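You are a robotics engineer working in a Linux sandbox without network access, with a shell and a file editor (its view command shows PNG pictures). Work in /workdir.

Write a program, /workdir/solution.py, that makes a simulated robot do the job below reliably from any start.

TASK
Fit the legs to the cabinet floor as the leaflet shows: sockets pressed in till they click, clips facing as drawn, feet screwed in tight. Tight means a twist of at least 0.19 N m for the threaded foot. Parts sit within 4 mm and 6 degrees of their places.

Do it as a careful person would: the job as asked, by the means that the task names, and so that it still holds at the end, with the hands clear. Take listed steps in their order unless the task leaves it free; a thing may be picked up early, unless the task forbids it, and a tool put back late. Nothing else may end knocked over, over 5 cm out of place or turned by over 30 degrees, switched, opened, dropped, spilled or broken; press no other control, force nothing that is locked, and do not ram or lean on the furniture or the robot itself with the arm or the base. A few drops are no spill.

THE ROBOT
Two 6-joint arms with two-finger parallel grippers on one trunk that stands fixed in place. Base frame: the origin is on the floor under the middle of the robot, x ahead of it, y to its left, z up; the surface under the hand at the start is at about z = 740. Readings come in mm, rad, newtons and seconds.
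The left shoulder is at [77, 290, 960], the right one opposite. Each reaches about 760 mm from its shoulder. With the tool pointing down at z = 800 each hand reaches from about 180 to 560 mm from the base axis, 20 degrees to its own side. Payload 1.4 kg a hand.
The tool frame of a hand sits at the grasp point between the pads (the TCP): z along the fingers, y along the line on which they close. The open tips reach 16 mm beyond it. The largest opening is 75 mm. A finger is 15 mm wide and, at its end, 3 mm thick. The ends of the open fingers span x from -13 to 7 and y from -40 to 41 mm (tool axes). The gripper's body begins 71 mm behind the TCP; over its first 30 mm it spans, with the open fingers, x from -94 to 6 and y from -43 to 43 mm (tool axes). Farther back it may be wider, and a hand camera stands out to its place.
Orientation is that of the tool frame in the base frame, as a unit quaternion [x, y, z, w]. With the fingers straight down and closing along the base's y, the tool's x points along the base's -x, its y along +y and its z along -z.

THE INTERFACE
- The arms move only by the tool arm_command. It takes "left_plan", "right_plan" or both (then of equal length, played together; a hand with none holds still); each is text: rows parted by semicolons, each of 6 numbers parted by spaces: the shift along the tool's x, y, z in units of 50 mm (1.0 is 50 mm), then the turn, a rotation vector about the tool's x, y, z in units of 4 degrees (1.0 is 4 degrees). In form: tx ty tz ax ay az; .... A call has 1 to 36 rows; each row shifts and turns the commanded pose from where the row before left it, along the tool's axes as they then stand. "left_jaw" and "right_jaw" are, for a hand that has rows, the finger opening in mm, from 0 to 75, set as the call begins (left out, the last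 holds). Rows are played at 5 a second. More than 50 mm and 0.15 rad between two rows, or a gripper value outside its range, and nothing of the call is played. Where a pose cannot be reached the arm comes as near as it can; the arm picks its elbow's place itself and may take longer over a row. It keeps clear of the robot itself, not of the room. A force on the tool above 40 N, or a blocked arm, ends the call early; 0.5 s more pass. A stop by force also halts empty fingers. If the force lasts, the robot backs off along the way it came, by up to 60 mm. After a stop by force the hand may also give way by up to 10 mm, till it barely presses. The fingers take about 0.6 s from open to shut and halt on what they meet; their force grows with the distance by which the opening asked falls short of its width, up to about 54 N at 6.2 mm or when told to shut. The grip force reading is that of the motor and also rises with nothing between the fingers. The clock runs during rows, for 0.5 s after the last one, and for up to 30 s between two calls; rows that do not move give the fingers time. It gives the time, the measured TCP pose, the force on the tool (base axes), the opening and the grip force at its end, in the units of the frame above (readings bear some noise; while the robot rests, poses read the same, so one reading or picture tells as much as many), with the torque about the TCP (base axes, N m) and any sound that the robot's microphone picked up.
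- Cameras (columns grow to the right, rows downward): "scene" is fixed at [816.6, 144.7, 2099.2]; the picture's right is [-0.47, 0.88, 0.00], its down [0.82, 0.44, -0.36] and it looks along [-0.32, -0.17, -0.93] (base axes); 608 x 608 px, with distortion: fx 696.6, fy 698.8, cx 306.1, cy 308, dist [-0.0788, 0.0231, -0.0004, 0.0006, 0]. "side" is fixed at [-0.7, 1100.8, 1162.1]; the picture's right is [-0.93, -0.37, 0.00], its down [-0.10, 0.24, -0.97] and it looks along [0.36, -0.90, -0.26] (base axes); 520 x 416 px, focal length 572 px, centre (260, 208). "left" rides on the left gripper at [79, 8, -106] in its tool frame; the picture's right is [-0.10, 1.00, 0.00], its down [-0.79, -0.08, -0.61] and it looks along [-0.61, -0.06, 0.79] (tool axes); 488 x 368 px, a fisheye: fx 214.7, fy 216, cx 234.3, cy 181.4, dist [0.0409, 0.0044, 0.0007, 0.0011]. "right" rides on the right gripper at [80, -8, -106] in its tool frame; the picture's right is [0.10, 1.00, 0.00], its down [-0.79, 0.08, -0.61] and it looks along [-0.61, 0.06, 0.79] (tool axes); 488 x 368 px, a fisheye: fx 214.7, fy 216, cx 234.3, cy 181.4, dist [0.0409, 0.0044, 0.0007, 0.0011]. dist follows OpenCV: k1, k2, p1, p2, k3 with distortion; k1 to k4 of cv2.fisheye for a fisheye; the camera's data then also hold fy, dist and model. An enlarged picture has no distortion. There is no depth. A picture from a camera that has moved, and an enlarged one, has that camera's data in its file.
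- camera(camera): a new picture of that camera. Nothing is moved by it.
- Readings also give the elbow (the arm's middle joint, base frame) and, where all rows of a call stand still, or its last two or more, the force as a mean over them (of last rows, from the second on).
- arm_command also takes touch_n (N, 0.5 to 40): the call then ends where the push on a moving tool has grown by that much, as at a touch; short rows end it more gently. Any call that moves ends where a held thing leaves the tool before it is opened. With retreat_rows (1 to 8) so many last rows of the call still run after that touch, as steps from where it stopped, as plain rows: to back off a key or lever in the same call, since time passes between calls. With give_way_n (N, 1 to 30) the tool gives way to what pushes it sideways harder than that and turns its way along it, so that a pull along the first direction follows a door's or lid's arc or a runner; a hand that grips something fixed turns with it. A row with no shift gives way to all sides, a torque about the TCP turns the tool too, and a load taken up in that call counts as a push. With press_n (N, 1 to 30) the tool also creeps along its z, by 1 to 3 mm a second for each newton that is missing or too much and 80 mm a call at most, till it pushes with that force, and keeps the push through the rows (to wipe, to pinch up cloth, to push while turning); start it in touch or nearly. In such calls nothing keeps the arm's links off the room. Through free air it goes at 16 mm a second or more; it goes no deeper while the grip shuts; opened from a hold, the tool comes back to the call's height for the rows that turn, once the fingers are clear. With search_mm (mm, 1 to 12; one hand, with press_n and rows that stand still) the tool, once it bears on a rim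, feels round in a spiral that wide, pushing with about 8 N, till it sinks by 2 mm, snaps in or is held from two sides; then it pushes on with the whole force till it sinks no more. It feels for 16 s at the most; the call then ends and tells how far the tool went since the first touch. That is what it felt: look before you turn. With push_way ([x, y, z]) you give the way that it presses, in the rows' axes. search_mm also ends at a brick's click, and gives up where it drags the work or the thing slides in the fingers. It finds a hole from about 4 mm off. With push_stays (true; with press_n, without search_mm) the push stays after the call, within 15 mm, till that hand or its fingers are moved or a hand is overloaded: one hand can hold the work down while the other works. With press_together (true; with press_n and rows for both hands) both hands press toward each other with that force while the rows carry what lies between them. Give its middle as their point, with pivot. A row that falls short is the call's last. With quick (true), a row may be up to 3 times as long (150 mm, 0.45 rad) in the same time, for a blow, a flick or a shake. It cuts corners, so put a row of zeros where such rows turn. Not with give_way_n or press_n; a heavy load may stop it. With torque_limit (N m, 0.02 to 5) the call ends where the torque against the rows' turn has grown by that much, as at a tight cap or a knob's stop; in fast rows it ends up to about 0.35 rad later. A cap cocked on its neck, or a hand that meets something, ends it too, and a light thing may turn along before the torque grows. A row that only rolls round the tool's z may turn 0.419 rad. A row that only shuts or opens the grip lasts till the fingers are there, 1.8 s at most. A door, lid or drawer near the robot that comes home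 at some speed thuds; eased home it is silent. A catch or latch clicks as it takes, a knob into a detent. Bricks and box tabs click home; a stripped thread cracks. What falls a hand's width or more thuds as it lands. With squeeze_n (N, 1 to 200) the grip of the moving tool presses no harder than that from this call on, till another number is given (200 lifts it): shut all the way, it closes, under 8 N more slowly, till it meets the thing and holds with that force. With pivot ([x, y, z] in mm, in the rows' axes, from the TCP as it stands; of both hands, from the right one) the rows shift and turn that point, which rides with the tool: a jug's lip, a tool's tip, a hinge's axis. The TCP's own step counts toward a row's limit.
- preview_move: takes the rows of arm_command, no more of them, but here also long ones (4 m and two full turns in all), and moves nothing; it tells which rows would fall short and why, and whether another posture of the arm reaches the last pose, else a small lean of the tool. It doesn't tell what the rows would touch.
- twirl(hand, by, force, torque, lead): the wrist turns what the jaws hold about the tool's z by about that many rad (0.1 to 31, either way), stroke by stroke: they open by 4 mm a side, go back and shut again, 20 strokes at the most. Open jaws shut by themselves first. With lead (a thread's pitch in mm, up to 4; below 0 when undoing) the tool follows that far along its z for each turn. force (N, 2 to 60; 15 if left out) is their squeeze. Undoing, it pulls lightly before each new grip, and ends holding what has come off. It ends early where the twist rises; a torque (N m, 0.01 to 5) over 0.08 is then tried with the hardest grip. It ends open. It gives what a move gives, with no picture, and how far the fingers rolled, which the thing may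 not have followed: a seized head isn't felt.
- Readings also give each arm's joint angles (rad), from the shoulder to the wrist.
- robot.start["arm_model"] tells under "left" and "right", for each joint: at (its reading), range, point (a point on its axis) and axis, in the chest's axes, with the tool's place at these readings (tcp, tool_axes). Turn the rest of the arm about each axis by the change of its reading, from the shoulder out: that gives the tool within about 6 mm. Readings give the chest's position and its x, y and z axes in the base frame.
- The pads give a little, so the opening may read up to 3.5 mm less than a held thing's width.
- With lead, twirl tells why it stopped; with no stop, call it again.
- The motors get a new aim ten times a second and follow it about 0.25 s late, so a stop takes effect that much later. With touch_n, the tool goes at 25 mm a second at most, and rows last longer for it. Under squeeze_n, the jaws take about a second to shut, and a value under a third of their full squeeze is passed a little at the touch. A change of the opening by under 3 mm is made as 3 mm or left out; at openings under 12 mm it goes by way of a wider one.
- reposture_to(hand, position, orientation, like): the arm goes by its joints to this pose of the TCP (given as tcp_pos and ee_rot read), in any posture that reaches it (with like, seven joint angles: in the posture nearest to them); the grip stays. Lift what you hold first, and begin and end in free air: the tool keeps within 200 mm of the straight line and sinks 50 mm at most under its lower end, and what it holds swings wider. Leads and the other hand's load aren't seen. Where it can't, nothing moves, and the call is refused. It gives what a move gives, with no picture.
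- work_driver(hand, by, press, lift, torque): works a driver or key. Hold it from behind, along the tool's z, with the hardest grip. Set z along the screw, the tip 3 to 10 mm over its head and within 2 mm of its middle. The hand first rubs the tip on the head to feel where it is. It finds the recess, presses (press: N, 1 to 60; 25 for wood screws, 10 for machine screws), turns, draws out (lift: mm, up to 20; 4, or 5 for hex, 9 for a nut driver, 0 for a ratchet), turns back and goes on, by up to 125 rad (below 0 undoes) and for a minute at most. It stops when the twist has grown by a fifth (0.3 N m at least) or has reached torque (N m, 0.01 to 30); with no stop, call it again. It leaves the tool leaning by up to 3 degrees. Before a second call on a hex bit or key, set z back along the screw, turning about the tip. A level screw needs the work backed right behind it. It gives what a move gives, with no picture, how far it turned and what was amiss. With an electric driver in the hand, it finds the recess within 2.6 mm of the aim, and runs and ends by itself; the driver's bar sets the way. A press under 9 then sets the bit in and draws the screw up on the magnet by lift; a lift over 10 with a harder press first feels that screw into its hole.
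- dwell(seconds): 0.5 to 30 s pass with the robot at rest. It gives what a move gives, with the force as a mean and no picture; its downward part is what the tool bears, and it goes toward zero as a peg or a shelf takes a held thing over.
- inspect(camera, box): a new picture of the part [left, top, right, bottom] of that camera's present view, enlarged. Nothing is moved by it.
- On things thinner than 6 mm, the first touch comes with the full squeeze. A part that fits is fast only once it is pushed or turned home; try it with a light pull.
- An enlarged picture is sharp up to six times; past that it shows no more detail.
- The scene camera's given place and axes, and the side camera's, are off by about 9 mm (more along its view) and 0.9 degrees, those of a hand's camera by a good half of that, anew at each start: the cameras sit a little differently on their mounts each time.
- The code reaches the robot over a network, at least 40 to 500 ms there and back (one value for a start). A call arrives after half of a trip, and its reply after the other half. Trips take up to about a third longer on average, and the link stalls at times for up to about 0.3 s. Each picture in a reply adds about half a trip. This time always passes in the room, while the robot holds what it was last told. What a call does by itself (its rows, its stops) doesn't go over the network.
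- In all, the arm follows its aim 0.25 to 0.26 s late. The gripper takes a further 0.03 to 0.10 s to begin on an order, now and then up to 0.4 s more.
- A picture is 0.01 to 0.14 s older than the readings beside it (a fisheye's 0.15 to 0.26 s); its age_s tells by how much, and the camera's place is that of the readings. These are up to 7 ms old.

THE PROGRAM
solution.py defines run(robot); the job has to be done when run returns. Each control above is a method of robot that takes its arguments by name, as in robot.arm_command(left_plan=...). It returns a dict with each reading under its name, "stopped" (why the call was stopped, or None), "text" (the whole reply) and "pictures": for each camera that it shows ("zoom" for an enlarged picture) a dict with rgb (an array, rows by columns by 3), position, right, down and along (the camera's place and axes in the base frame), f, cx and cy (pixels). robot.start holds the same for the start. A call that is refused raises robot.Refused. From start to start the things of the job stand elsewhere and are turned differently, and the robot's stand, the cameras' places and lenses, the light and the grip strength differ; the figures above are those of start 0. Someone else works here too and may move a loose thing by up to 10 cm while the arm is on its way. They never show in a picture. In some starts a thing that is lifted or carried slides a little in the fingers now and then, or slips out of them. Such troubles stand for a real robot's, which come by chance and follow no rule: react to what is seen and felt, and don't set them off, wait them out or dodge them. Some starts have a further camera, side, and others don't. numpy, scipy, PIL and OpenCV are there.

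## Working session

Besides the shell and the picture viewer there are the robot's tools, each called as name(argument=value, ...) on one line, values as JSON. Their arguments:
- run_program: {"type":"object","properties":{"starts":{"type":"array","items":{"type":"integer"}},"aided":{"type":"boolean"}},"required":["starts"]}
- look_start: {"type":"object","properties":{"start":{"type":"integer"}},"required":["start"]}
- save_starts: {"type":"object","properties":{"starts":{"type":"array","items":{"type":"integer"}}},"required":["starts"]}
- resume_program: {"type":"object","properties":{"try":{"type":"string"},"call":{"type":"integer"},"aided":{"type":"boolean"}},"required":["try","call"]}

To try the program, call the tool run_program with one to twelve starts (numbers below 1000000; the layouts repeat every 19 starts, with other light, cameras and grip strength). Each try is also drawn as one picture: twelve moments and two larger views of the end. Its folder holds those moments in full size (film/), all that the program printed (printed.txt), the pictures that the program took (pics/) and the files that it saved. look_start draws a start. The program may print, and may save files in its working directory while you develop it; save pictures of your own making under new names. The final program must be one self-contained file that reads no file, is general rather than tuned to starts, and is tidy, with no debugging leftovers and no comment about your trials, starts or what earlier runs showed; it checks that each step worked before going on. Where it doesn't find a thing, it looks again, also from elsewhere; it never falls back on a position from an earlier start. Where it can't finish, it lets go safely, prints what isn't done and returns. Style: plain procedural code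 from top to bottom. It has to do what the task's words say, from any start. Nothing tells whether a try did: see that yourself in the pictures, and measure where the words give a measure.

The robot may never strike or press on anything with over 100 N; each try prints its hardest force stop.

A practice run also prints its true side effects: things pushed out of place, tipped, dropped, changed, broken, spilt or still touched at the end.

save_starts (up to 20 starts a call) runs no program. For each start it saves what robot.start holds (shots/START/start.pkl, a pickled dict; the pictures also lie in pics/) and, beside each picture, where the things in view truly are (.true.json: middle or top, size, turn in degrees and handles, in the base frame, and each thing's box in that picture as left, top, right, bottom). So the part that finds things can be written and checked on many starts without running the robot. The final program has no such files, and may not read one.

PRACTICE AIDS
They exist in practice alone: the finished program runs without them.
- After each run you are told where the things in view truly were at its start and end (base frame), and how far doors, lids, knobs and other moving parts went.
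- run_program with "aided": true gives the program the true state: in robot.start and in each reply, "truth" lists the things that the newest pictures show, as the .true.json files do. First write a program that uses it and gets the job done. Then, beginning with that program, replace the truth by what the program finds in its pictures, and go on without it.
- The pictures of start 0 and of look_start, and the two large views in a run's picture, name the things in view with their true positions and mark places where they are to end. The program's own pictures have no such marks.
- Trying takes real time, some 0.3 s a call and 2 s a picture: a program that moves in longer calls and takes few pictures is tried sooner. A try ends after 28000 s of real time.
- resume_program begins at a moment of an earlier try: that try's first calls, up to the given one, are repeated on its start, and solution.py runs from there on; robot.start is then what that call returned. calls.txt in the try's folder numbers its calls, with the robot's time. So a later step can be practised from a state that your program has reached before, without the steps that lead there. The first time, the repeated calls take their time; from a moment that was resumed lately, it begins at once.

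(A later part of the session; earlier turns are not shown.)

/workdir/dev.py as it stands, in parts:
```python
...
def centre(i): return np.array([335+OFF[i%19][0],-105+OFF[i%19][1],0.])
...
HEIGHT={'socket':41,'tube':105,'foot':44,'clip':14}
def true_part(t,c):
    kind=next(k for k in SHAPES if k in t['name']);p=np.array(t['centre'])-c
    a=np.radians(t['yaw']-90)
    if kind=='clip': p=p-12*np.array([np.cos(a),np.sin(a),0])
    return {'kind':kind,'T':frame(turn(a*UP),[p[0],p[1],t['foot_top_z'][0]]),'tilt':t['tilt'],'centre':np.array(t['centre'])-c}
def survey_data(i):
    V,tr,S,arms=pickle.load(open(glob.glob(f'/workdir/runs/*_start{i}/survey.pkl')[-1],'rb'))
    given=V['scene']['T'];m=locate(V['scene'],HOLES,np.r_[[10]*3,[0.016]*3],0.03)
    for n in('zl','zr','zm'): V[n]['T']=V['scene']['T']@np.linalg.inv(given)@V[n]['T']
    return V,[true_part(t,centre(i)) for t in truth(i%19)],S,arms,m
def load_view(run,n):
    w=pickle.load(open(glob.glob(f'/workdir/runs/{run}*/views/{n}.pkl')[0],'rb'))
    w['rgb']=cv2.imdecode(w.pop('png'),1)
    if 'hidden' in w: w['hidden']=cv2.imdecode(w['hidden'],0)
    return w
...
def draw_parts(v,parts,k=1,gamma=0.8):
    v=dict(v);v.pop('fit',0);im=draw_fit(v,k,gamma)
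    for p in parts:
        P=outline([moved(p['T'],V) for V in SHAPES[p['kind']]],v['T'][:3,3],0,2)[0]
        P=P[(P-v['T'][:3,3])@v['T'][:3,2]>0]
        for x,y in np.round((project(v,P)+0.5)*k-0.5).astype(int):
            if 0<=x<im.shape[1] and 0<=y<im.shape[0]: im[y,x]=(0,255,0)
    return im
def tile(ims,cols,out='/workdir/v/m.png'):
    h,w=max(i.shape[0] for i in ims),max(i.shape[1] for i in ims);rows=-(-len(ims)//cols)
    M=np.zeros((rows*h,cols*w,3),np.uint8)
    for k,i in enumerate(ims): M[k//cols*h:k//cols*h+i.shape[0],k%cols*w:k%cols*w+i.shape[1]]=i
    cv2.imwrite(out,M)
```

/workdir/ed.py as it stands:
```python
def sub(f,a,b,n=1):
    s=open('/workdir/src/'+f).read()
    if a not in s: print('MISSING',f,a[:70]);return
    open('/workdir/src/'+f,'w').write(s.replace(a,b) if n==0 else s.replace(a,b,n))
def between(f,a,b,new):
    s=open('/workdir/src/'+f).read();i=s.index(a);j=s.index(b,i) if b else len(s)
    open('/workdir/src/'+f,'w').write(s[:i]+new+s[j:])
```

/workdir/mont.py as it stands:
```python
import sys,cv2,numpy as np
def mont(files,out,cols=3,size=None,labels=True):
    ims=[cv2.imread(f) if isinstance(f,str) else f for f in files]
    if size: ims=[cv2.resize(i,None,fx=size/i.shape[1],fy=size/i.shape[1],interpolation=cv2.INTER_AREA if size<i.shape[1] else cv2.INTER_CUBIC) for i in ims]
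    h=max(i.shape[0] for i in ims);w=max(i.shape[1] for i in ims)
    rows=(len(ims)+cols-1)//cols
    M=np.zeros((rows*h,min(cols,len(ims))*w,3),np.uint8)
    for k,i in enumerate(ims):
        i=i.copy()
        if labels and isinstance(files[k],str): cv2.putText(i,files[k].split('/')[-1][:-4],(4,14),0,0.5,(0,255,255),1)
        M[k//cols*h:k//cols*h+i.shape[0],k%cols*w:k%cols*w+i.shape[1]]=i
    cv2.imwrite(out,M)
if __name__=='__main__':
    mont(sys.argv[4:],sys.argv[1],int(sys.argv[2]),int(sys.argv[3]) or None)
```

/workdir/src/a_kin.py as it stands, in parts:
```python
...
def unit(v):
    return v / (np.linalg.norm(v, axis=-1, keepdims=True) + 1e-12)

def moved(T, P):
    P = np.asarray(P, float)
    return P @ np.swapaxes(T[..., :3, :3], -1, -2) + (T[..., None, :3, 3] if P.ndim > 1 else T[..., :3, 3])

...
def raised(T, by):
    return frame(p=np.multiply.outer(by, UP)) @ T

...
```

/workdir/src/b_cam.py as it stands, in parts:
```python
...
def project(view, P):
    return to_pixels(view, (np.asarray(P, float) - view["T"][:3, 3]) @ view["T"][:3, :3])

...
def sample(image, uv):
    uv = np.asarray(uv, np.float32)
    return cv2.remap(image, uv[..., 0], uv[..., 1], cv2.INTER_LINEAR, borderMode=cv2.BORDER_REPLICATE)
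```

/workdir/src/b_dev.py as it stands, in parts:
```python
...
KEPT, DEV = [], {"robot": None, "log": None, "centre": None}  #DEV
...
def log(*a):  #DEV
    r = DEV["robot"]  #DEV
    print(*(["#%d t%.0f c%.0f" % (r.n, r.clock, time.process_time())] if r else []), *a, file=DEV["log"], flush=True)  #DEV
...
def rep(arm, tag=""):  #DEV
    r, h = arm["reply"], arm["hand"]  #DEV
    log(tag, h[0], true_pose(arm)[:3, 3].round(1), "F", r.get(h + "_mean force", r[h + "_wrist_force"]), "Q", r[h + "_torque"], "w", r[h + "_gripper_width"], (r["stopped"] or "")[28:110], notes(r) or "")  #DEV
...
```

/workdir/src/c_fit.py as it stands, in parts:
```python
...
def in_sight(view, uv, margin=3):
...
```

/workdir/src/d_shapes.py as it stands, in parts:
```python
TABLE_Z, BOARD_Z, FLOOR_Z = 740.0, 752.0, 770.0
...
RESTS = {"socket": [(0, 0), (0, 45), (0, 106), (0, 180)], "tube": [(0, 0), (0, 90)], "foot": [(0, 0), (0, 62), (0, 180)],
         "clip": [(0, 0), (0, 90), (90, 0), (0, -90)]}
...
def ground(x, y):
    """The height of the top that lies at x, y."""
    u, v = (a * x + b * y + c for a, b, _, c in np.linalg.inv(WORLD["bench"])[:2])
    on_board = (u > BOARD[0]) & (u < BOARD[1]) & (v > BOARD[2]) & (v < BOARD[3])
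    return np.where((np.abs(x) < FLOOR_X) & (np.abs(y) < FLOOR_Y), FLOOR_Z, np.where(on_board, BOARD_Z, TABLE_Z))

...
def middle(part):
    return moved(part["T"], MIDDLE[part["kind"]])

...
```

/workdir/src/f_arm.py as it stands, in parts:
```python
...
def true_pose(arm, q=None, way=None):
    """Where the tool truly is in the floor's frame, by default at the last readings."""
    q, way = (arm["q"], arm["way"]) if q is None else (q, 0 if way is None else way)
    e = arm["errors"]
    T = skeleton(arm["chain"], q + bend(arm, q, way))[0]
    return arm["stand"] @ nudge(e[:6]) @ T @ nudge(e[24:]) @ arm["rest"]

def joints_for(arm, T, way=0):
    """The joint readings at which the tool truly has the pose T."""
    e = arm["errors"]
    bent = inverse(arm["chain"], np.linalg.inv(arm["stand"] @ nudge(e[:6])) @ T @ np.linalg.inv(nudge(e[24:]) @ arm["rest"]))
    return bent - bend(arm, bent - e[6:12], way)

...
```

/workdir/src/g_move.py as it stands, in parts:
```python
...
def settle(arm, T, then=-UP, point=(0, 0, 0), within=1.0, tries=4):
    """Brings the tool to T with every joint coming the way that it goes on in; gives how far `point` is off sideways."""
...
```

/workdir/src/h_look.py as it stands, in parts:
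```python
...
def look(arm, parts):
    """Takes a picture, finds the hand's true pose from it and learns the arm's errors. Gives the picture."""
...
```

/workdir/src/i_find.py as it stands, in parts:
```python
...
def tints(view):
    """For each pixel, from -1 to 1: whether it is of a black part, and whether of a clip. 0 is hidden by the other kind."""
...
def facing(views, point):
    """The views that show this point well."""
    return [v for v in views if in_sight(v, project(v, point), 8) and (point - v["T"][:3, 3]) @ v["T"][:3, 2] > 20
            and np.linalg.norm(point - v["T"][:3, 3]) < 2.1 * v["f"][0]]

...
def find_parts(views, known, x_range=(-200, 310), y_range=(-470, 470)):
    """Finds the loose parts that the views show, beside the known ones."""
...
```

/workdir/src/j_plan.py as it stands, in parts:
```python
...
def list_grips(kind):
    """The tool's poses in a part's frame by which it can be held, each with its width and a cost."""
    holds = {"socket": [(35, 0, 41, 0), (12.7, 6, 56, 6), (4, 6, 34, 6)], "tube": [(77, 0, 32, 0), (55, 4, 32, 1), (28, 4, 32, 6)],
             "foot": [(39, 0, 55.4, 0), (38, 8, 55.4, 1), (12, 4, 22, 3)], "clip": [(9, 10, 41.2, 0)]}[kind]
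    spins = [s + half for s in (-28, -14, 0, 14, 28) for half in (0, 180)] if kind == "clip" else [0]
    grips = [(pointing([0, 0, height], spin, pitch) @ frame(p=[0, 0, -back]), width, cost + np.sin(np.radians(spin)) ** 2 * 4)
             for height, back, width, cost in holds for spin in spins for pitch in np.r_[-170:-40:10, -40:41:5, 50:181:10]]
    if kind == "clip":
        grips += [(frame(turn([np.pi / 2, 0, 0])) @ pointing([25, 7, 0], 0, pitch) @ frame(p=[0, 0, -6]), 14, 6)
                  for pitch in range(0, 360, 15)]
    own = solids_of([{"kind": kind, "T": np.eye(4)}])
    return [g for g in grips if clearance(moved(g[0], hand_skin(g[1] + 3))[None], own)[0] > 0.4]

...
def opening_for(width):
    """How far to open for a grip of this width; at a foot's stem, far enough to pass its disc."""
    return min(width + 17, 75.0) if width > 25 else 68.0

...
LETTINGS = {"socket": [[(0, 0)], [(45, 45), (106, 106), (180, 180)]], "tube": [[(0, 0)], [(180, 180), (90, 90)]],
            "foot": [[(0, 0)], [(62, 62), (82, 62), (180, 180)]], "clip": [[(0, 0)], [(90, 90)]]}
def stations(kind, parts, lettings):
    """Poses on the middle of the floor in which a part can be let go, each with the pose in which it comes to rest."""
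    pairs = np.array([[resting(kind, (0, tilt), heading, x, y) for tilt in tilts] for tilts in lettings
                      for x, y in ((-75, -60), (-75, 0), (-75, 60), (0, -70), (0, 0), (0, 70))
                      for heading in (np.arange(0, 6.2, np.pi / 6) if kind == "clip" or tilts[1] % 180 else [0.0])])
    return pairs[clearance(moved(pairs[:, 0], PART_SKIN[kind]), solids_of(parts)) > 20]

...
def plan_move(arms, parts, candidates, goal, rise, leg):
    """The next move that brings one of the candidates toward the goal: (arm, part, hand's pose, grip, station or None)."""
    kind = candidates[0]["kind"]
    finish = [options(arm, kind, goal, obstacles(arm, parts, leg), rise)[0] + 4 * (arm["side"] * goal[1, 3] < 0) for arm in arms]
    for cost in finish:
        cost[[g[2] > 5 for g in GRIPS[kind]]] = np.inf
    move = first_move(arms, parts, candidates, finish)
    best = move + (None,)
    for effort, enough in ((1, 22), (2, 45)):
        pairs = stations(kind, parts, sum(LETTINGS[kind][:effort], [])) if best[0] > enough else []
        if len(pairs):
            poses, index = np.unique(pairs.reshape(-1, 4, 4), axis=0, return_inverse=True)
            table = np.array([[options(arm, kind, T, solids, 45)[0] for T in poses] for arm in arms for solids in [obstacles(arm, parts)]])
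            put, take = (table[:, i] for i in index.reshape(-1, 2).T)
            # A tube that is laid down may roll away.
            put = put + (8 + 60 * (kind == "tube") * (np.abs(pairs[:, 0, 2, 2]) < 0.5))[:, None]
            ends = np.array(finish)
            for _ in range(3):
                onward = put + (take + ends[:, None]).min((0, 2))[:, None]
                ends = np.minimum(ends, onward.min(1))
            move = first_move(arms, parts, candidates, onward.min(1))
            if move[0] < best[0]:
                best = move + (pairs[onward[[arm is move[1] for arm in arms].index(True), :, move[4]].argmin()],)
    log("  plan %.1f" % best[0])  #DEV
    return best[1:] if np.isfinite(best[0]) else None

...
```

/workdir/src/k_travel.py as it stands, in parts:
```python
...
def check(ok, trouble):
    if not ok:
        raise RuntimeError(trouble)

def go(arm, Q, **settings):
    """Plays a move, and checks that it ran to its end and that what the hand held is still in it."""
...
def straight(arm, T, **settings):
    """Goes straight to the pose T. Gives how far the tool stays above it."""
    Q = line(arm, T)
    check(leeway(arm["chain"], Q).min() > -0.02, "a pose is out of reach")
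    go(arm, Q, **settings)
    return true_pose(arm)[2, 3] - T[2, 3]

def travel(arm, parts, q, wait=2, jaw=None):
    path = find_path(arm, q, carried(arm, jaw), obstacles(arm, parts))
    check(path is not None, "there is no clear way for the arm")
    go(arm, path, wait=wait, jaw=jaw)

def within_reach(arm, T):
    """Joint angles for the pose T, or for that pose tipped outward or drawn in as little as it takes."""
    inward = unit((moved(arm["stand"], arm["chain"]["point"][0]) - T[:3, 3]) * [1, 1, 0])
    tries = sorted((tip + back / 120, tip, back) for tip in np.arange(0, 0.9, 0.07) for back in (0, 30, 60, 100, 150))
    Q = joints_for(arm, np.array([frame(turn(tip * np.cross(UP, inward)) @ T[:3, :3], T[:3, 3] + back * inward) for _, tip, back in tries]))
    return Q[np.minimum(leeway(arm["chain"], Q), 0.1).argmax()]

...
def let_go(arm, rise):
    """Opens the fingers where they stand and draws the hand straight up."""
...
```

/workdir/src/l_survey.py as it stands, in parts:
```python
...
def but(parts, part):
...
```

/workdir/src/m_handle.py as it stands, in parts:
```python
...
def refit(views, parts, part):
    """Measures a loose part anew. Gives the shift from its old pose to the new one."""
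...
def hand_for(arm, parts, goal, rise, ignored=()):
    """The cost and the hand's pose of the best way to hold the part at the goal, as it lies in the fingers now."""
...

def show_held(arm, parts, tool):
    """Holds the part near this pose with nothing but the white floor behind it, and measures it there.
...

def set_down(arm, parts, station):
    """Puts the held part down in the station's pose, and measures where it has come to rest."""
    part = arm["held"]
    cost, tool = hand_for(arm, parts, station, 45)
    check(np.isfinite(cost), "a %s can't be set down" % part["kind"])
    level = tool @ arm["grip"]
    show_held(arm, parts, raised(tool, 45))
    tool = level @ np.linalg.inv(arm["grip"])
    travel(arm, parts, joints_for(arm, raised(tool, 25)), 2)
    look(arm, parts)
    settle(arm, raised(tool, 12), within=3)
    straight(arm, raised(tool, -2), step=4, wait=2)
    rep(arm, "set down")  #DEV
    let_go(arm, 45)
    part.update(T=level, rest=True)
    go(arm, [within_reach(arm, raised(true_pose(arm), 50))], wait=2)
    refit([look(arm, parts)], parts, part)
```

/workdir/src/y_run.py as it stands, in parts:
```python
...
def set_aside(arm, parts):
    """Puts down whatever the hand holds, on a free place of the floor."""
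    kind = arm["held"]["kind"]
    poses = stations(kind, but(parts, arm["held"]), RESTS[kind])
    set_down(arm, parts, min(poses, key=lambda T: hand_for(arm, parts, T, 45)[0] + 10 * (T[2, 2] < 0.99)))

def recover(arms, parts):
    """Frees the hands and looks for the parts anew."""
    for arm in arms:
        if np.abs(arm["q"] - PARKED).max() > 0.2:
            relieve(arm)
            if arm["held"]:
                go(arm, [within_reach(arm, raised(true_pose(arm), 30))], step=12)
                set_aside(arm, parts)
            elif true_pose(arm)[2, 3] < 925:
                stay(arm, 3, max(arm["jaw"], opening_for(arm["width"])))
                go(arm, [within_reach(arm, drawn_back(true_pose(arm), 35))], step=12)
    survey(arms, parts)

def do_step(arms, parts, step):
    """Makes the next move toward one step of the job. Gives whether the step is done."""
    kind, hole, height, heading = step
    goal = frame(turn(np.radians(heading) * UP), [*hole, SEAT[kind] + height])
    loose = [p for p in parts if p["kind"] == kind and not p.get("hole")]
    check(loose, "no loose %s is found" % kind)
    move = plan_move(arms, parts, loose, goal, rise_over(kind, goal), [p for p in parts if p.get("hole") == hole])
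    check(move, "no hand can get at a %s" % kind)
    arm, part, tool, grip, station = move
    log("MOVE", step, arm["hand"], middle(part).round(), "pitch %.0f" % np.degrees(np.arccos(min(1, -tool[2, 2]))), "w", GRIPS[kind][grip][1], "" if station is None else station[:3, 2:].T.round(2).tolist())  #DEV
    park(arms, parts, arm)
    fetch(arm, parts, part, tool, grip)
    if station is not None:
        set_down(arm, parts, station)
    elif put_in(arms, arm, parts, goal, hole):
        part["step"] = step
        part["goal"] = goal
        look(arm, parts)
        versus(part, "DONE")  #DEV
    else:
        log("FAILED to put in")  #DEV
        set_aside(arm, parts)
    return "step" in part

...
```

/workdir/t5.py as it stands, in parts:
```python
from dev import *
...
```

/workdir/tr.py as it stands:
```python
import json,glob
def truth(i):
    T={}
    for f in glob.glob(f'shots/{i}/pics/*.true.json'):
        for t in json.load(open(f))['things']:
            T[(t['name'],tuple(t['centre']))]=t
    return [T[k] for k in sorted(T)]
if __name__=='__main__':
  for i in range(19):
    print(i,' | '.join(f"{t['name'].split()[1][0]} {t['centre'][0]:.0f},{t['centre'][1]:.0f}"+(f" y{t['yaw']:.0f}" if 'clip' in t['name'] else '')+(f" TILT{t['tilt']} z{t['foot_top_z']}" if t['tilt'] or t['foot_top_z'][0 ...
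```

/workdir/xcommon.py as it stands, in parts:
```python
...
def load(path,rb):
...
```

```bash
cd /workdir; cat > /tmp/e4.py <<'EOF'
import sys; sys.path.insert(0,'/workdir')
from ed import *
sub('j_plan.py','"tube": [(77, 0, 32, 0), (55, 4, 32, 1), (28, 4, 32, 6)]','"tube": [(77, 0, 32, 0), (82, 4, 32, 2), (55, 4, 32, 1), (28, 4, 32, 6)]')
sub('j_plan.py','np.r_[-170:-40:10, -40:41:5, 50:181:10]','np.r_[-170:-70:10, -70:71:5, 80:181:10]')
sub('j_plan.py','''            put = put + (8 + 60 * (kind == "tube") * (np.abs(pairs[:, 0, 2, 2]) < 0.5))[:, None]''','''            put = put + (8 + 60 * (kind == "tube") * (np.abs(pairs[:, 0, 2, 2]) < 0.5) + 15 * np.ptp(pairs[..., 2, 2], axis=1))[:, None]''')
between('m_handle.py','def set_down',None,'''def set_down(arm, parts, station):
    """Lets go of the held part in the station's first pose, and measures where it has come to rest, near the second."""
    part = arm["held"]
    cost, tool = hand_for(arm, parts, station[0], 45)
    check(np.isfinite(cost), "a %s can't be set down" % part["kind"])
    level = tool @ arm["grip"]
    show_held(arm, parts, raised(tool, 45))
    tool = level @ np.linalg.inv(arm["grip"])
    travel(arm, parts, joints_for(arm, raised(tool, 25)), 2)
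    look(arm, parts)
    settle(arm, raised(tool, 12), within=3)
    straight(arm, raised(tool, -2), step=4, wait=2)
    rep(arm, "set down")  #DEV
    let_go(arm, 45)
    part.update(T=station[1] @ np.linalg.inv(station[0]) @ level, rest=True)
    go(arm, [within_reach(arm, raised(true_pose(arm), 50))], wait=2)
    refit([look(arm, parts)], parts, part)
''')
sub('y_run.py','''    poses = stations(kind, but(parts, arm["held"]), RESTS[kind])
    set_down(arm, parts, min(poses, key=lambda T: hand_for(arm, parts, T, 45)[0] + 10 * (T[2, 2] < 0.99)))''','''    pairs = stations(kind, but(parts, arm["held"]), sum(LETTINGS[kind], []))
    check(len(pairs), "there is no room to set a %s down" % kind)
    set_down(arm, parts, min(pairs, key=lambda pair: hand_for(arm, parts, pair[0], 45)[0] + 20 * (pair[0, 2, 2] < 0.99)))''')
sub('y_run.py','station[:3, 2:].T.round(2).tolist())','station[0][:3, 2:].T.round(2).tolist())')
sub('y_run.py','max(arm["jaw"], opening_for(arm["width"]))','max(arm["jaw"], min(arm["width"] + 11, 75))')
EOF
python3 /tmp/e4.py; (python3 t6.py 17 7 > /tmp/a.txt 2>&1 &  python3 t6.py 12 16 13 > /tmp/b.txt 2>&1; wait); cat /tmp/a.txt /tmp/b.txt
```

```text
tube axis [-1.   -0.02  0.  ]
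17 16s sL0/5 sR0/5 sL5/5 sR5/5 tL10/5 tR5/5 tR15/10 tL25/21 cL5/6 cL5/6 cR10/10 cR0/5 fL10/6 fR10/5 fL5/5 fR5/5
7 54s sL20/7 sR5/6 sL5/5 sR0/5 tL25/8 tR20/7 tL25/8 tR25/8 cL30/11 cL5/7 cR15/12 cR5/5 fL30/9 fR25/8 fR25/13 fL50/43>[-64,-41 t82] fR22/9
12 55s sL20/7 sR5/6 sL0/5 sR5/5 tL25/8 tR20/7 tL25/8 tR20/8 cL30/11 cL5/5 cR25/13 cR5/5 fL30/9 fR25/8 fR25/13 fL38/29>[-84,16 t62] fR22/9
16 11s sL5/6 sR20/7 sL5/5 sR5/5 tL20/7 tR25/8 tL20/7 tR25/8 cL15/7 cL25/10 cR40/19 cR5/5 fL25/8 fR30/9 fL25/8 fR20/8
13 8s sL25/8 sR0/6 sL5/5 sR5/5 tL30/9 tR20/7 tL25/8 tR25/8 cL35/12 cL5/6 cR15/11 cR5/5 fL35/10 fR20/8 fL25/8 fR25/8
```

```bash
cd /workdir; grep -E "SETBACK|FAILED" runs/034_*/log.txt | cut -c6-120; ls runs/034_start49/views | sed 's/.pkl//' | sort -n | head -40 | tr '\n' ' '; echo; head -46 runs/034_start49/calls.txt | awk '{printf "%s:%s ", $1, substr($4,1,3)}'; echo; grep -E "found" runs/034_start49/log.txt | head -17 | cut -c1-170
```

```text
034_start43/log.txt:#75 t128 c18 SETBACK a socket isn't seen where it was
034_start47/log.txt:#166 t249 c19 FAILED to put in
034_start47/log.txt:#291 t429 c23 FAILED to put in
034_start47/log.txt:#412 t596 c27 FAILED to put in
034_start47/log.txt:#525 t743 c31 FAILED to put in
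034_start47/log.txt:#646 t912 c35 FAILED to put in
034_start47/log.txt:#764 t1074 c38 FAILED to put in
034_start47/log.txt:#877 t1228 c42 FAILED to put in
034_start47/log.txt:#996 t1390 c46 FAILED to put in
034_start47/log.txt:#1121 t1568 c49 FAILED to put in
034_start49/log.txt:#409 t756 c54 SETBACK no loose clip is found
034_start49/log.txt:#469 t879 c74 SETBACK no loose clip is found
034_start49/log.txt:#525 t1006 c95 SETBACK no loose clip is found
034_start49/log.txt:#581 t1132 c116 SETBACK no loose clip is found
034_start49/log.txt:#637 t1257 c136 SETBACK no loose clip is found
034_start51/log.txt:#48 t85 c18 SETBACK a socket isn't seen where it was
034_start53/log.txt:#230 t405 c32 SETBACK no hand can get at a tube
034_start53/log.txt:#262 t472 c48 SETBACK no hand can get at a tube
034_start53/log.txt:#290 t535 c63 SETBACK no hand can get at a tube
034_start54/log.txt:#48 t90 c18 SETBACK a socket is no longer where it was
034_start54/log.txt:#140 t264 c32 FAILED to put in
7 8 9 11 13 14 17 19 21 23 25 28 30 31 34 36 38 40 42 46 48 50 52 54 56 60 62 64 66 68 70 74 76 83 84 89 103 107 109 116 
1:rep 2:arm 3:rep 4:arm 5:cam 6:cam 7:ins 8:ins 9:ins 10:arm 11:cam 12:arm 13:cam 14:ins 15:arm 16:arm 17:cam 18:arm 19:cam 20:arm 21:cam 22:arm 23:cam 24:arm 25:cam 26:arm 27:arm 28:cam 29:arm 30:cam 31:ins 32:arm 33:arm 34:cam 35:arm 36:cam 37:arm 38:cam 39:arm 40:cam 41:arm 42:cam 43:arm 44:rep 45:arm 46:cam 
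#43 t66 c16  found socket (0, 0) [ -35. -272.  772.] 0.94 [('socket', (0, 0), 0.85, 0.94), ('foot', (0, 180), 0.81, 0.65)]
#43 t66 c16  found socket (0, 0) [-35. 272. 772.] 0.94 [('socket', (0, 0), 0.82, 0.94), ('foot', (0, 180), 0.77, 0.55)]
#43 t66 c16  found foot (0, 0) [  36. -345.  774.] 0.92 [('foot', (0, 0), 0.83, 0.92), ('socket', (0, 0), 0.72, 0.57)]
#43 t66 c16  found socket (0, 0) [-120. -272.  772.] 0.92 [('socket', (0, 0), 0.83, 0.92), ('foot', (0, 180), 0.78, 0.61)]
#43 t66 c16  found socket (0, 0) [-120.  272.  772.] 0.91 [('socket', (0, 0), 0.81, 0.91), ('foot', (0, 180), 0.77, 0.57)]
#43 t66 c16  found clip (0, 0) [ 47. 427. 759.] 0.81 [('clip', (0, 0), 0.58, 0.81), ('clip', (90, 0), 0.47, 0.33)]
#43 t66 c16  found clip (0, 0) [-105.  417.  759.] 0.79 [('clip', (0, 0), 0.69, 0.79), ('clip', (0, 90), 0.44, 0.21)]
#43 t66 c16  found foot (0, 0) [120. 345. 774.] 0.79 [('foot', (0, 0), 0.65, 0.79), ('foot', (0, 62), 0.58, 0.49)]
#43 t66 c16  found clip (0, 0) [ -67. -351.  759.] 0.78 [('clip', (0, 0), 0.78, 0.78), ('clip', (90, 0), 0.42, 0.14)]
#43 t66 c16  found tube (0, 0) [ 44. 261. 805.] 0.78 [('tube', (0, 0), 0.55, 0.78), ('socket', (0, 106), 0.3, 0.2)]
#43 t66 c16  found tube (0, 0) [-45. 374. 805.] 0.77 [('tube', (0, 0), 0.48, 0.77), ('socket', (0, 45), 0.31, 0.12)]
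#43 t66 c16  found foot (0, 0) [ 119. -345.  774.] 0.76 [('foot', (0, 0), 0.62, 0.76), ('foot', (0, 62), 0.55, 0.55)]
#43 t66 c16  found foot (0, 0) [126. 427. 774.] 0.74 [('foot', (0, 0), 0.5, 0.74), ('foot', (0, 62), 0.47, 0.5)]
#43 t66 c16  found tube (0, 0) [  43. -262.  804.] 0.70 [('tube', (0, 0), 0.55, 0.7), ('foot', (0, 62), 0.44, 0.18)]
#43 t66 c16  found tube (0, 0) [ 108. -262.  805.] 0.69 [('tube', (0, 0), 0.48, 0.69), ('foot', (0, 62), 0.43, 0.24)]
#71 t138 c34  found socket (0, 0) [-35. 272. 772.] 0.96 [('socket', (0, 0), 0.85, 0.96), ('socket', (0, 180), 0.85, 0.57)]
#71 t138 c34  found socket (0, 0) [ -35. -272.  772.] 0.96 [('socket', (0, 0), 0.88, 0.96), ('foot', (0, 180), 0.84, 0.67)]
```

```bash
cd /workdir; cat > t7.py <<'EOF'
# t7.py run-glob... : finder on the first survey of each run
from dev import *
import sys,re,os
def first_survey(d,rounds=1):
    L=open(d+'/log.txt').read();ends=sorted({int(n) for n in re.findall(r'#(\d+) \S+ \S+ +found',L)})
    ck=int(re.search(r'CHECKPOINT (\d+)',L)[1]);end=[e for e in ends if e<=ck][:rounds][-1]
    ns=sorted(n for n in(int(f[:-4]) for f in os.listdir(d+'/views')) if n<=end)
    V=[load_view(d.split('/')[-1],n) for n in ns]
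    skip={k for i,v in enumerate(V) if v['model']!='fisheye' and v['T'][2,3]<1500 for k in(i-2,i-1,i)}
    V=[v for i,v in enumerate(V) if i not in skip]
    sc=[v for v in V if v['T'][2,3]>1500][-3:]
    return sc+[v for v in V if v['T'][2,3]<1500]
def judge(F,i):
    err=[];msg=[];P=[true_part(t,centre(i)) for t in truth(i%19)]
    for p in P:
        cen=lambda f:moved(f['T'],[13*(f['kind']=='clip'),0,HEIGHT[f['kind']]/2])
        c=[f for f in F if f['kind']==p['kind'] and np.linalg.norm(cen(f)-p['centre'])<12]
        if not c: msg.append(('MISS',p['kind'],p['centre']));continue
        f=c[0];f['ok']=1;tilt=np.degrees(np.arccos(f['T'][2,2]))
        err.append((np.linalg.norm(cen(f)-p['centre']),f['share'],f['merit']))
        if abs(tilt-p['tilt'])>4 or f['share']<0.5 or err[-1][0]>3: msg.append((p['kind'],p['centre'],'e%.1f tilt'%err[-1][0],p['tilt'],round(tilt),f['rivals'],round(f['share'],2)))
    for f in F:
        if 'ok' not in f: msg.append(('FALSE',f['kind'],middle(f).round(),f['rivals'],round(f['share'],2)))
    e=np.array(err);print(i,len(F),'err %.1f %.1f share %.2f..%.2f merit %.2f'%(e[:,0].mean(),e[:,0].max(),e[:,1].min(),e[:,1].max(),e[:,2].min()))
    for x in msg: print('   ',*x,flush=True)
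if __name__=='__main__':
    for d in sorted(sum((glob.glob('/workdir/runs/'+a+'*') for a in sys.argv[1:]),[])):
        judge(find_parts(first_survey(d),[]),int(d.split('start')[1]))
EOF
(python3 t7.py 034 > /tmp/a.txt 2>&1 &  python3 t5.py > /tmp/b.txt 2>&1; wait); cat /tmp/a.txt /tmp/b.txt | cut -c1-190
```

```text
38 16 err 0.8 1.4 share 0.69..0.89 merit 0.50
40 18 err 0.6 0.9 share 0.53..0.94 merit 0.42
    FALSE foot [246. 111. 777.] [('foot', None, 0.26, 0.3), ('tube', (0, 0), 0.08, 0.13)] 0.3
    FALSE tube [258. -55. 756.] [('tube', (0, 90), 0.08, 0.44), ('socket', (0, 45), 0.07, 0.15)] 0.44
43 17 err 0.6 1.4 share 0.57..0.93 merit 0.37
    FALSE tube [ 252. -405.  756.] [('tube', (0, 90), 0.07, 0.37)] 0.37
47 16 err 0.6 1.7 share 0.69..0.93 merit 0.47
49 15 err 0.7 1.4 share 0.69..0.94 merit 0.48
    MISS clip [-133. -360.  759.]
51 16 err 0.7 1.1 share 0.62..0.95 merit 0.46
53 18 err 0.6 1.4 share 0.32..0.94 merit 0.12
    tube [ -3. 418. 804.] e0.6 tilt 0 0 [('tube', (0, 0), 0.12, 0.32), ('foot', (0, 0), 0.09, 0.05)] 0.32
    FALSE foot [ 249. -398.  762.] [('foot', (0, 180), 0.24, 0.37), ('foot', (0, 62), 0.35, 0.35)] 0.37
    FALSE tube [ 179. -302.  756.] [('tube', (0, 90), 0.33, 0.36), ('foot', (0, 62), 0.34, 0.13)] 0.36
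54 17 err 0.5 1.0 share 0.66..0.94 merit 0.41
    FALSE tube [ 179. -289.  756.] [('tube', (0, 90), 0.36, 0.33), ('socket', (0, 106), 0.34, 0.11)] 0.33
96 t 17 18 err 0.9 2.3 share 0.69..0.95 merit 0.44
    clip [150. 429. 757.] e2.3 tilt 28 32 [('clip', None, 0.45, 0.87), ('clip', (0, -90), 0.27, 0.17)] 0.87
    FALSE tube [-190.  221.  756.] [('tube', (0, 90), 0.63, 0.31), ('foot', (0, 0), 0.33, 0.11)] 0.31
    FALSE tube [-190.  355.  756.] [('tube', (0, 90), 0.45, 0.32), ('socket', (0, 180), 0.05, 0.1)] 0.32
97 t 13 17 err 1.1 3.0 share 0.56..0.95 merit 0.41
    clip [-50. 359. 759.] e3.0 tilt 0 0 [('clip', (0, 0), 0.77, 0.82), ('clip', (90, 0), 0.38, 0.16)] 0.82
    FALSE tube [ 178. -287.  756.] [('tube', (0, 90), 0.33, 0.3), ('socket', (0, 45), 0.34, 0.11)] 0.3
98 t 16 16 err 1.1 2.7 share 0.69..0.96 merit 0.43
    clip [ -50. -361.  759.] e2.7 tilt 0 0 [('clip', (0, 0), 0.79, 0.89), ('clip', (90, 0), 0.33, 0.16)] 0.89
99 t 12 16 err 1.6 11.5 share 0.33..0.94 merit 0.44
    clip [ -50. -361.  759.] e2.5 tilt 0 0 [('clip', (0, 0), 0.81, 0.89), ('clip', (90, 0), 0.38, 0.2)] 0.89
    foot [168. 399. 760.] e11.5 tilt 60 62 [('foot', (0, 62), 0.59, 0.33), ('socket', (0, 45), 0.48, 0.26)] 0.33
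100 t 13 16 err 1.0 2.7 share 0.56..0.95 merit 0.40
    clip [-126.  269.  759.] e2.6 tilt 0 0 [('clip', (0, 0), 0.75, 0.87), ('clip', (0, 90), 0.43, 0.21)] 0.87
    clip [ -50. -361.  759.] e2.7 tilt 0 0 [('clip', (0, 0), 0.8, 0.89), ('clip', (0, 90), 0.49, 0.16)] 0.89
102 t 15 17 err 1.0 2.2 share 0.57..0.95 merit 0.38
    FALSE tube [ 187. -237.  756.] [('tube', (0, 90), 0.38, 0.3), ('socket', (0, 180), 0.25, 0.08)] 0.3
103 t 15 16 err 0.9 2.6 share 0.74..0.93 merit 0.43
    clip [ -50. -361.  759.] e2.6 tilt 0 0 [('clip', (0, 0), 0.79, 0.87), ('clip', (90, 0), 0.42, 0.23)] 0.87
    MISS foot [168. 374. 760.]
    FALSE socket [173. 380. 760.] [('socket', (0, 0), 0.59, 0.49), ('foot', (0, 180), 0.5, 0.45)] 0.49
104 t 15 17 err 1.1 3.2 share 0.68..0.95 merit 0.42
    clip [-110.  432.  759.] e3.2 tilt 0 0 [('clip', (0, 0), 0.56, 0.74), ('clip', (90, 0), 0.38, 0.21)] 0.74
    FALSE tube [211. -67. 784.] [('tube', None, 0.17, 0.5), ('tube', (0, 0), 0.15, 0.09)] 0.5
107 t 14 16 err 1.2 3.1 share 0.65..0.95 merit 0.43
    clip [-50. 359. 759.] e2.7 tilt 0 0 [('clip', (0, 0), 0.81, 0.87), ('clip', (0, 90), 0.44, 0.14)] 0.87
    clip [ 19. 418. 759.] e3.1 tilt 0 0 [('clip', (0, 0), 0.72, 0.91), ('clip', (0, 90), 0.46, 0.21)] 0.91
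    MISS foot [166. 358. 760.]
    FALSE socket [171. 360. 767.] [('socket', (0, 45), 0.56, 0.38), ('socket', (0, 106), 0.58, 0.34)] 0.38
108 t 10 17 err 0.9 2.5 share 0.66..0.94 merit 0.43
    FALSE tube [ 191. -240.  756.] [('tube', (0, 90), 0.38, 0.3), ('socket', (0, 106), 0.36, 0.14)] 0.3
112 t 12 17 err 0.9 2.5 share 0.53..0.93 merit 0.29
    FALSE tube [ 263. -405.  756.] [('tube', (0, 90), 0.19, 0.31)] 0.31
113 t 16 16 err 1.0 2.9 share 0.64..0.96 merit 0.46
    clip [-35. 421. 759.] e2.9 tilt 0 0 [('clip', (0, 0), 0.59, 0.88), ('clip', (0, 90), 0.47, 0.29)] 0.88
```

```bash
cd /workdir; cat > an42.py <<'EOF'
from dev import *
ims=[]
for i,c in ((103,(168,374,760)),(107,(166,358,760)),(99,(168,399,760))):
    V,P,S,arms,m=survey_data(i);c=np.array(c,float)
    vs=facing([v for n,v in V.items() if n!='scene'],c)
    vs=sorted(vs,key=lambda v:np.linalg.norm(v['T'][:3,3]-c)/v['f'][0])[:5]
    F=pickle.load(open(f'/tmp/f{i}.pkl','rb'));f=min(F,key=lambda f:np.linalg.norm(middle(f)-c));print(f['kind'],middle(f),f['T'][:3,2],f['share'])
    for v in vs:
        k=4;im=draw_parts(v,[f],k,0.6);u=(project(v,c)*k).astype(int);im=np.pad(im,((130,130),(130,130),(0,0)));ims.append(im[u[1]:u[1]+260,u[0]:u[0]+260])
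    ims+= [ims[0]*0]*(5-len(vs))
tile(ims,5)
EOF
python3 an42.py
```

```text
foot [167.1  373.6  760.23] [0.85 0.24 0.47] 0.7613019891500904
foot [165.52 358.35 760.23] [ 0.88 -0.01  0.47] 0.7625368731563422
foot [167.07 398.75 760.23] [ 0.85 -0.25  0.47] 0.7790927021696252
```

View /workdir/v/m.png

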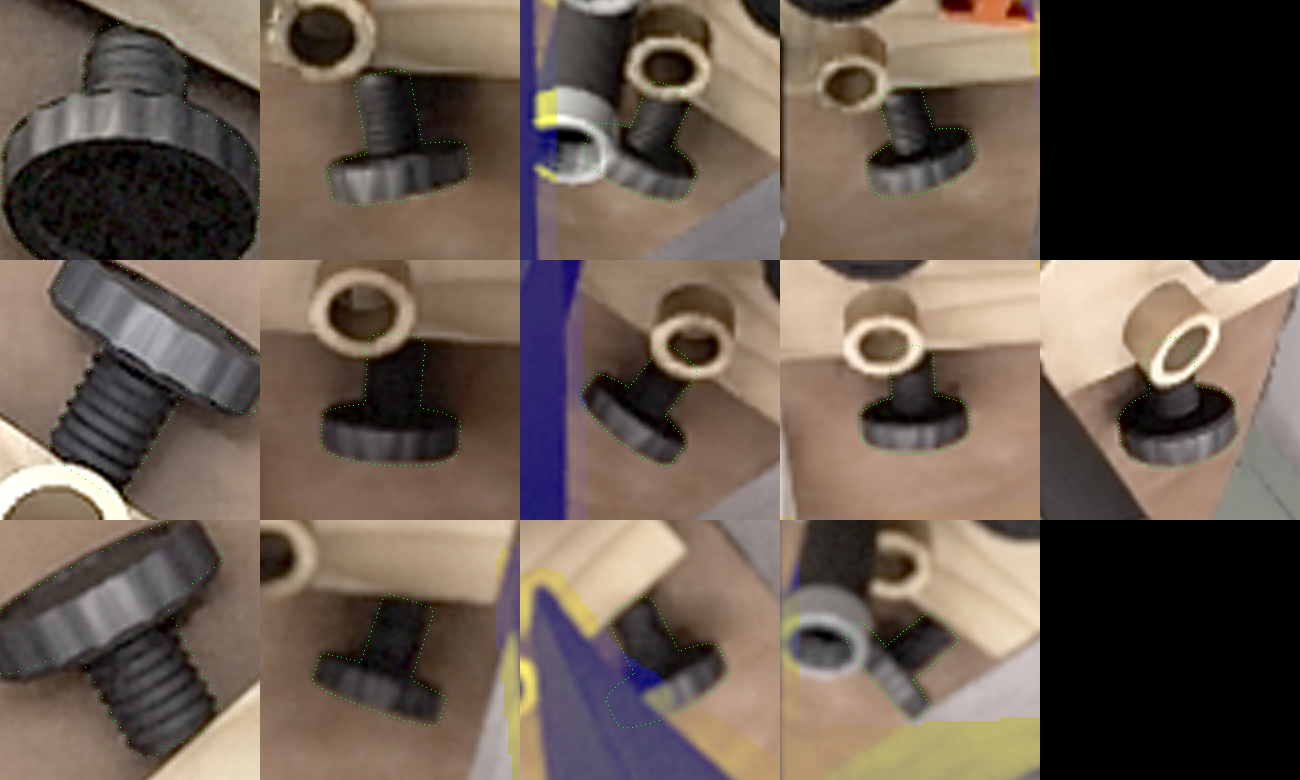

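```bash
cd /workdir; cat > an43.py <<'EOF'
from t7 import *
ims=[]
for d,c,ch in (('034_start49',(-133,-360,759),1),('034_start53',(-3,418,804),0)):
    V=first_survey('/workdir/runs/'+d,2);c=np.array(c,float)
    vs=[v for v in V if in_sight(dict(v,hidden=0*v['hidden']),project(v,c),0) and np.linalg.norm(v['T'][:3,3]-c)<2.1*v['f'][0]]
    vs=sorted(vs,key=lambda v:np.linalg.norm(v['T'][:3,3]-c)/v['f'][0])[:6];print([v['n'] for v in vs])
    a=[];b=[]
    for v in vs:
        k=2;im=draw_parts(v,[],k,0.8);u=(project(v,c)*k).astype(int);im=np.pad(im,((100,100),(100,100),(0,0)));a.append(im[u[1]:u[1]+200,u[0]:u[0]+200])
        t=cv2.resize(((tints(v)[...,ch]+1)*127).astype(np.uint8),None,fx=k,fy=k);t=np.pad(t,100)[u[1]:u[1]+200,u[0]:u[0]+200];b.append(np.dstack([t]*3))
    ims+=a+[a[0]*0]*(6-len(vs))+b+[a[0]*0]*(6-len(vs))
tile(ims,6)
EOF
python3 an43.py
```

```text
[8, 38, 66, 40, 64, 36]
[7, 25, 23, 21, 19, 17]
```

View /workdir/v/m.png

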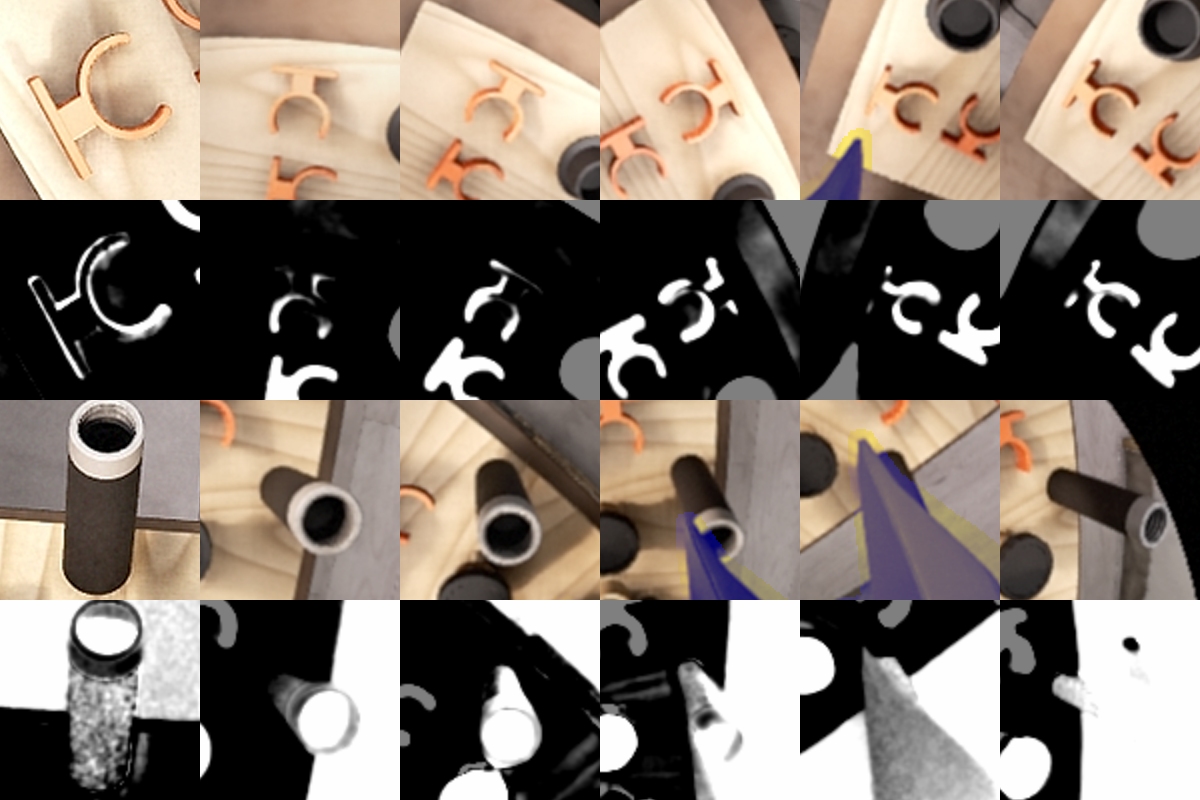

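```bash
cd /workdir; cat > an44.py <<'EOF'
from t7 import *
V=first_survey('/workdir/runs/034_start49',2)
for n in (8,38,66,40):
    v=next(v for v in V if v['n']==n)
    P=[true_part(t,centre(49)) for t in truth(11) if 'clip' in t['name'] and t['centre'][1]-centre(49)[1]<0]
    im=cv2.GaussianBlur(v['rgb'].astype(np.float32),(0,0),0.8)
    x, y = np.meshgrid(np.arange(-125.0, 126, 10), np.arange(-430.0, 431, 10));uv=project(v,np.dstack([x,y,ground(x,y)]))
    ok=in_sight(v,uv);print(n,'wood',np.median(sample(im,uv)[ok&(ground(x,y)!=FLOOR_Z)],0).round(),'white',np.median(sample(im,uv)[ok&(ground(x,y)==FLOOR_Z)],0).round() if (ok&(ground(x,y)==FLOOR_Z)).any() else '')
    for p in P:
        f=lambda q:sample(im,project(v,moved(p['T'],q))[None,None])[0,0].round()
        print('   ',p['centre'],'neck',f([27,0,14]),'plate',f([33,12,14]),'ring',f([0,18.8,14]),'beside',f([-35,0,0]),f([55,0,0]))
V=first_survey('/workdir/runs/034_start53',1)
for v in V:
    c=np.array([-3,418,790.]);e=v['T'][:3,3]
    if facing([v],c):
        im=cv2.GaussianBlur(v['rgb'].astype(np.float32),(0,0),1.2);f=lambda q:sample(im,project(v,q)[None,None])[0,0].round()
        print(v['n'],'tube',f(c+16*unit((e-c)*[1,1,0])),'wood',f(np.array([-30,410,752.])),'table',f(np.array([200,400,740.])),f(np.array([150,380,740.])))
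EOF
python3 an44.py
```

```text
8 wood [209. 182. 149.] white [248. 246. 243.]
    [-133. -360.  759.] neck [254. 222. 173.] plate [254. 212. 155.] ring [252. 201. 140.] beside [184. 149. 118.] [153. 129. 103.]
    [ -68. -356.  759.] neck [254. 163. 104.] plate [251. 162. 101.] ring [248. 161. 108.] beside [225. 203. 173.] [231. 204. 173.]
38 wood [154. 134. 101.] white [226. 219. 216.]
    [-133. -360.  759.] neck [246. 200. 153.] plate [242. 191. 140.] ring [232. 168. 120.] beside [173. 139. 111.] [177. 145. 120.]
    [ -68. -356.  759.] neck [241. 141.  81.] plate [220. 134.  87.] ring [216. 133.  85.] beside [202. 176. 146.] [211. 184. 155.]
66 wood [160. 136. 107.] white [240. 233. 230.]
    [-133. -360.  759.] neck [255. 215. 167.] plate [250. 195. 142.] ring [247. 161. 102.] beside [191. 155. 123.] [187. 157. 130.]
    [ -68. -356.  759.] neck [244. 125.  68.] plate [238. 127.  71.] ring [194. 104.  68.] beside [215. 186. 155.] [211. 179. 144.]
40 wood [194. 159. 126.] white [255. 252. 249.]
    [-133. -360.  759.] neck [255. 228. 186.] plate [253. 211. 161.] ring [249. 179. 131.] beside [189. 155. 124.] [193. 156. 125.]
    [ -68. -356.  759.] neck [255. 180. 132.] plate [239. 145. 106.] ring [236. 157. 116.] beside [227. 199. 169.] [235. 207. 175.]
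7 tube [52. 40. 34.] wood [251. 229. 191.] table [120.  87.  64.] [13.  6.  3.]
17 tube [37. 27. 21.] wood [205. 173. 133.] table [44. 34. 30.] [154. 121.  88.]
21 tube [30. 21. 15.] wood [213. 182. 143.] table [36. 31. 30.] [23. 18. 15.]
23 tube [27. 19. 11.] wood [233. 203. 165.] table [99. 67. 47.] [18. 15. 14.]
25 tube [60. 45. 35.] wood [213. 181. 142.] table [22. 14. 11.] [24. 20. 18.]
```

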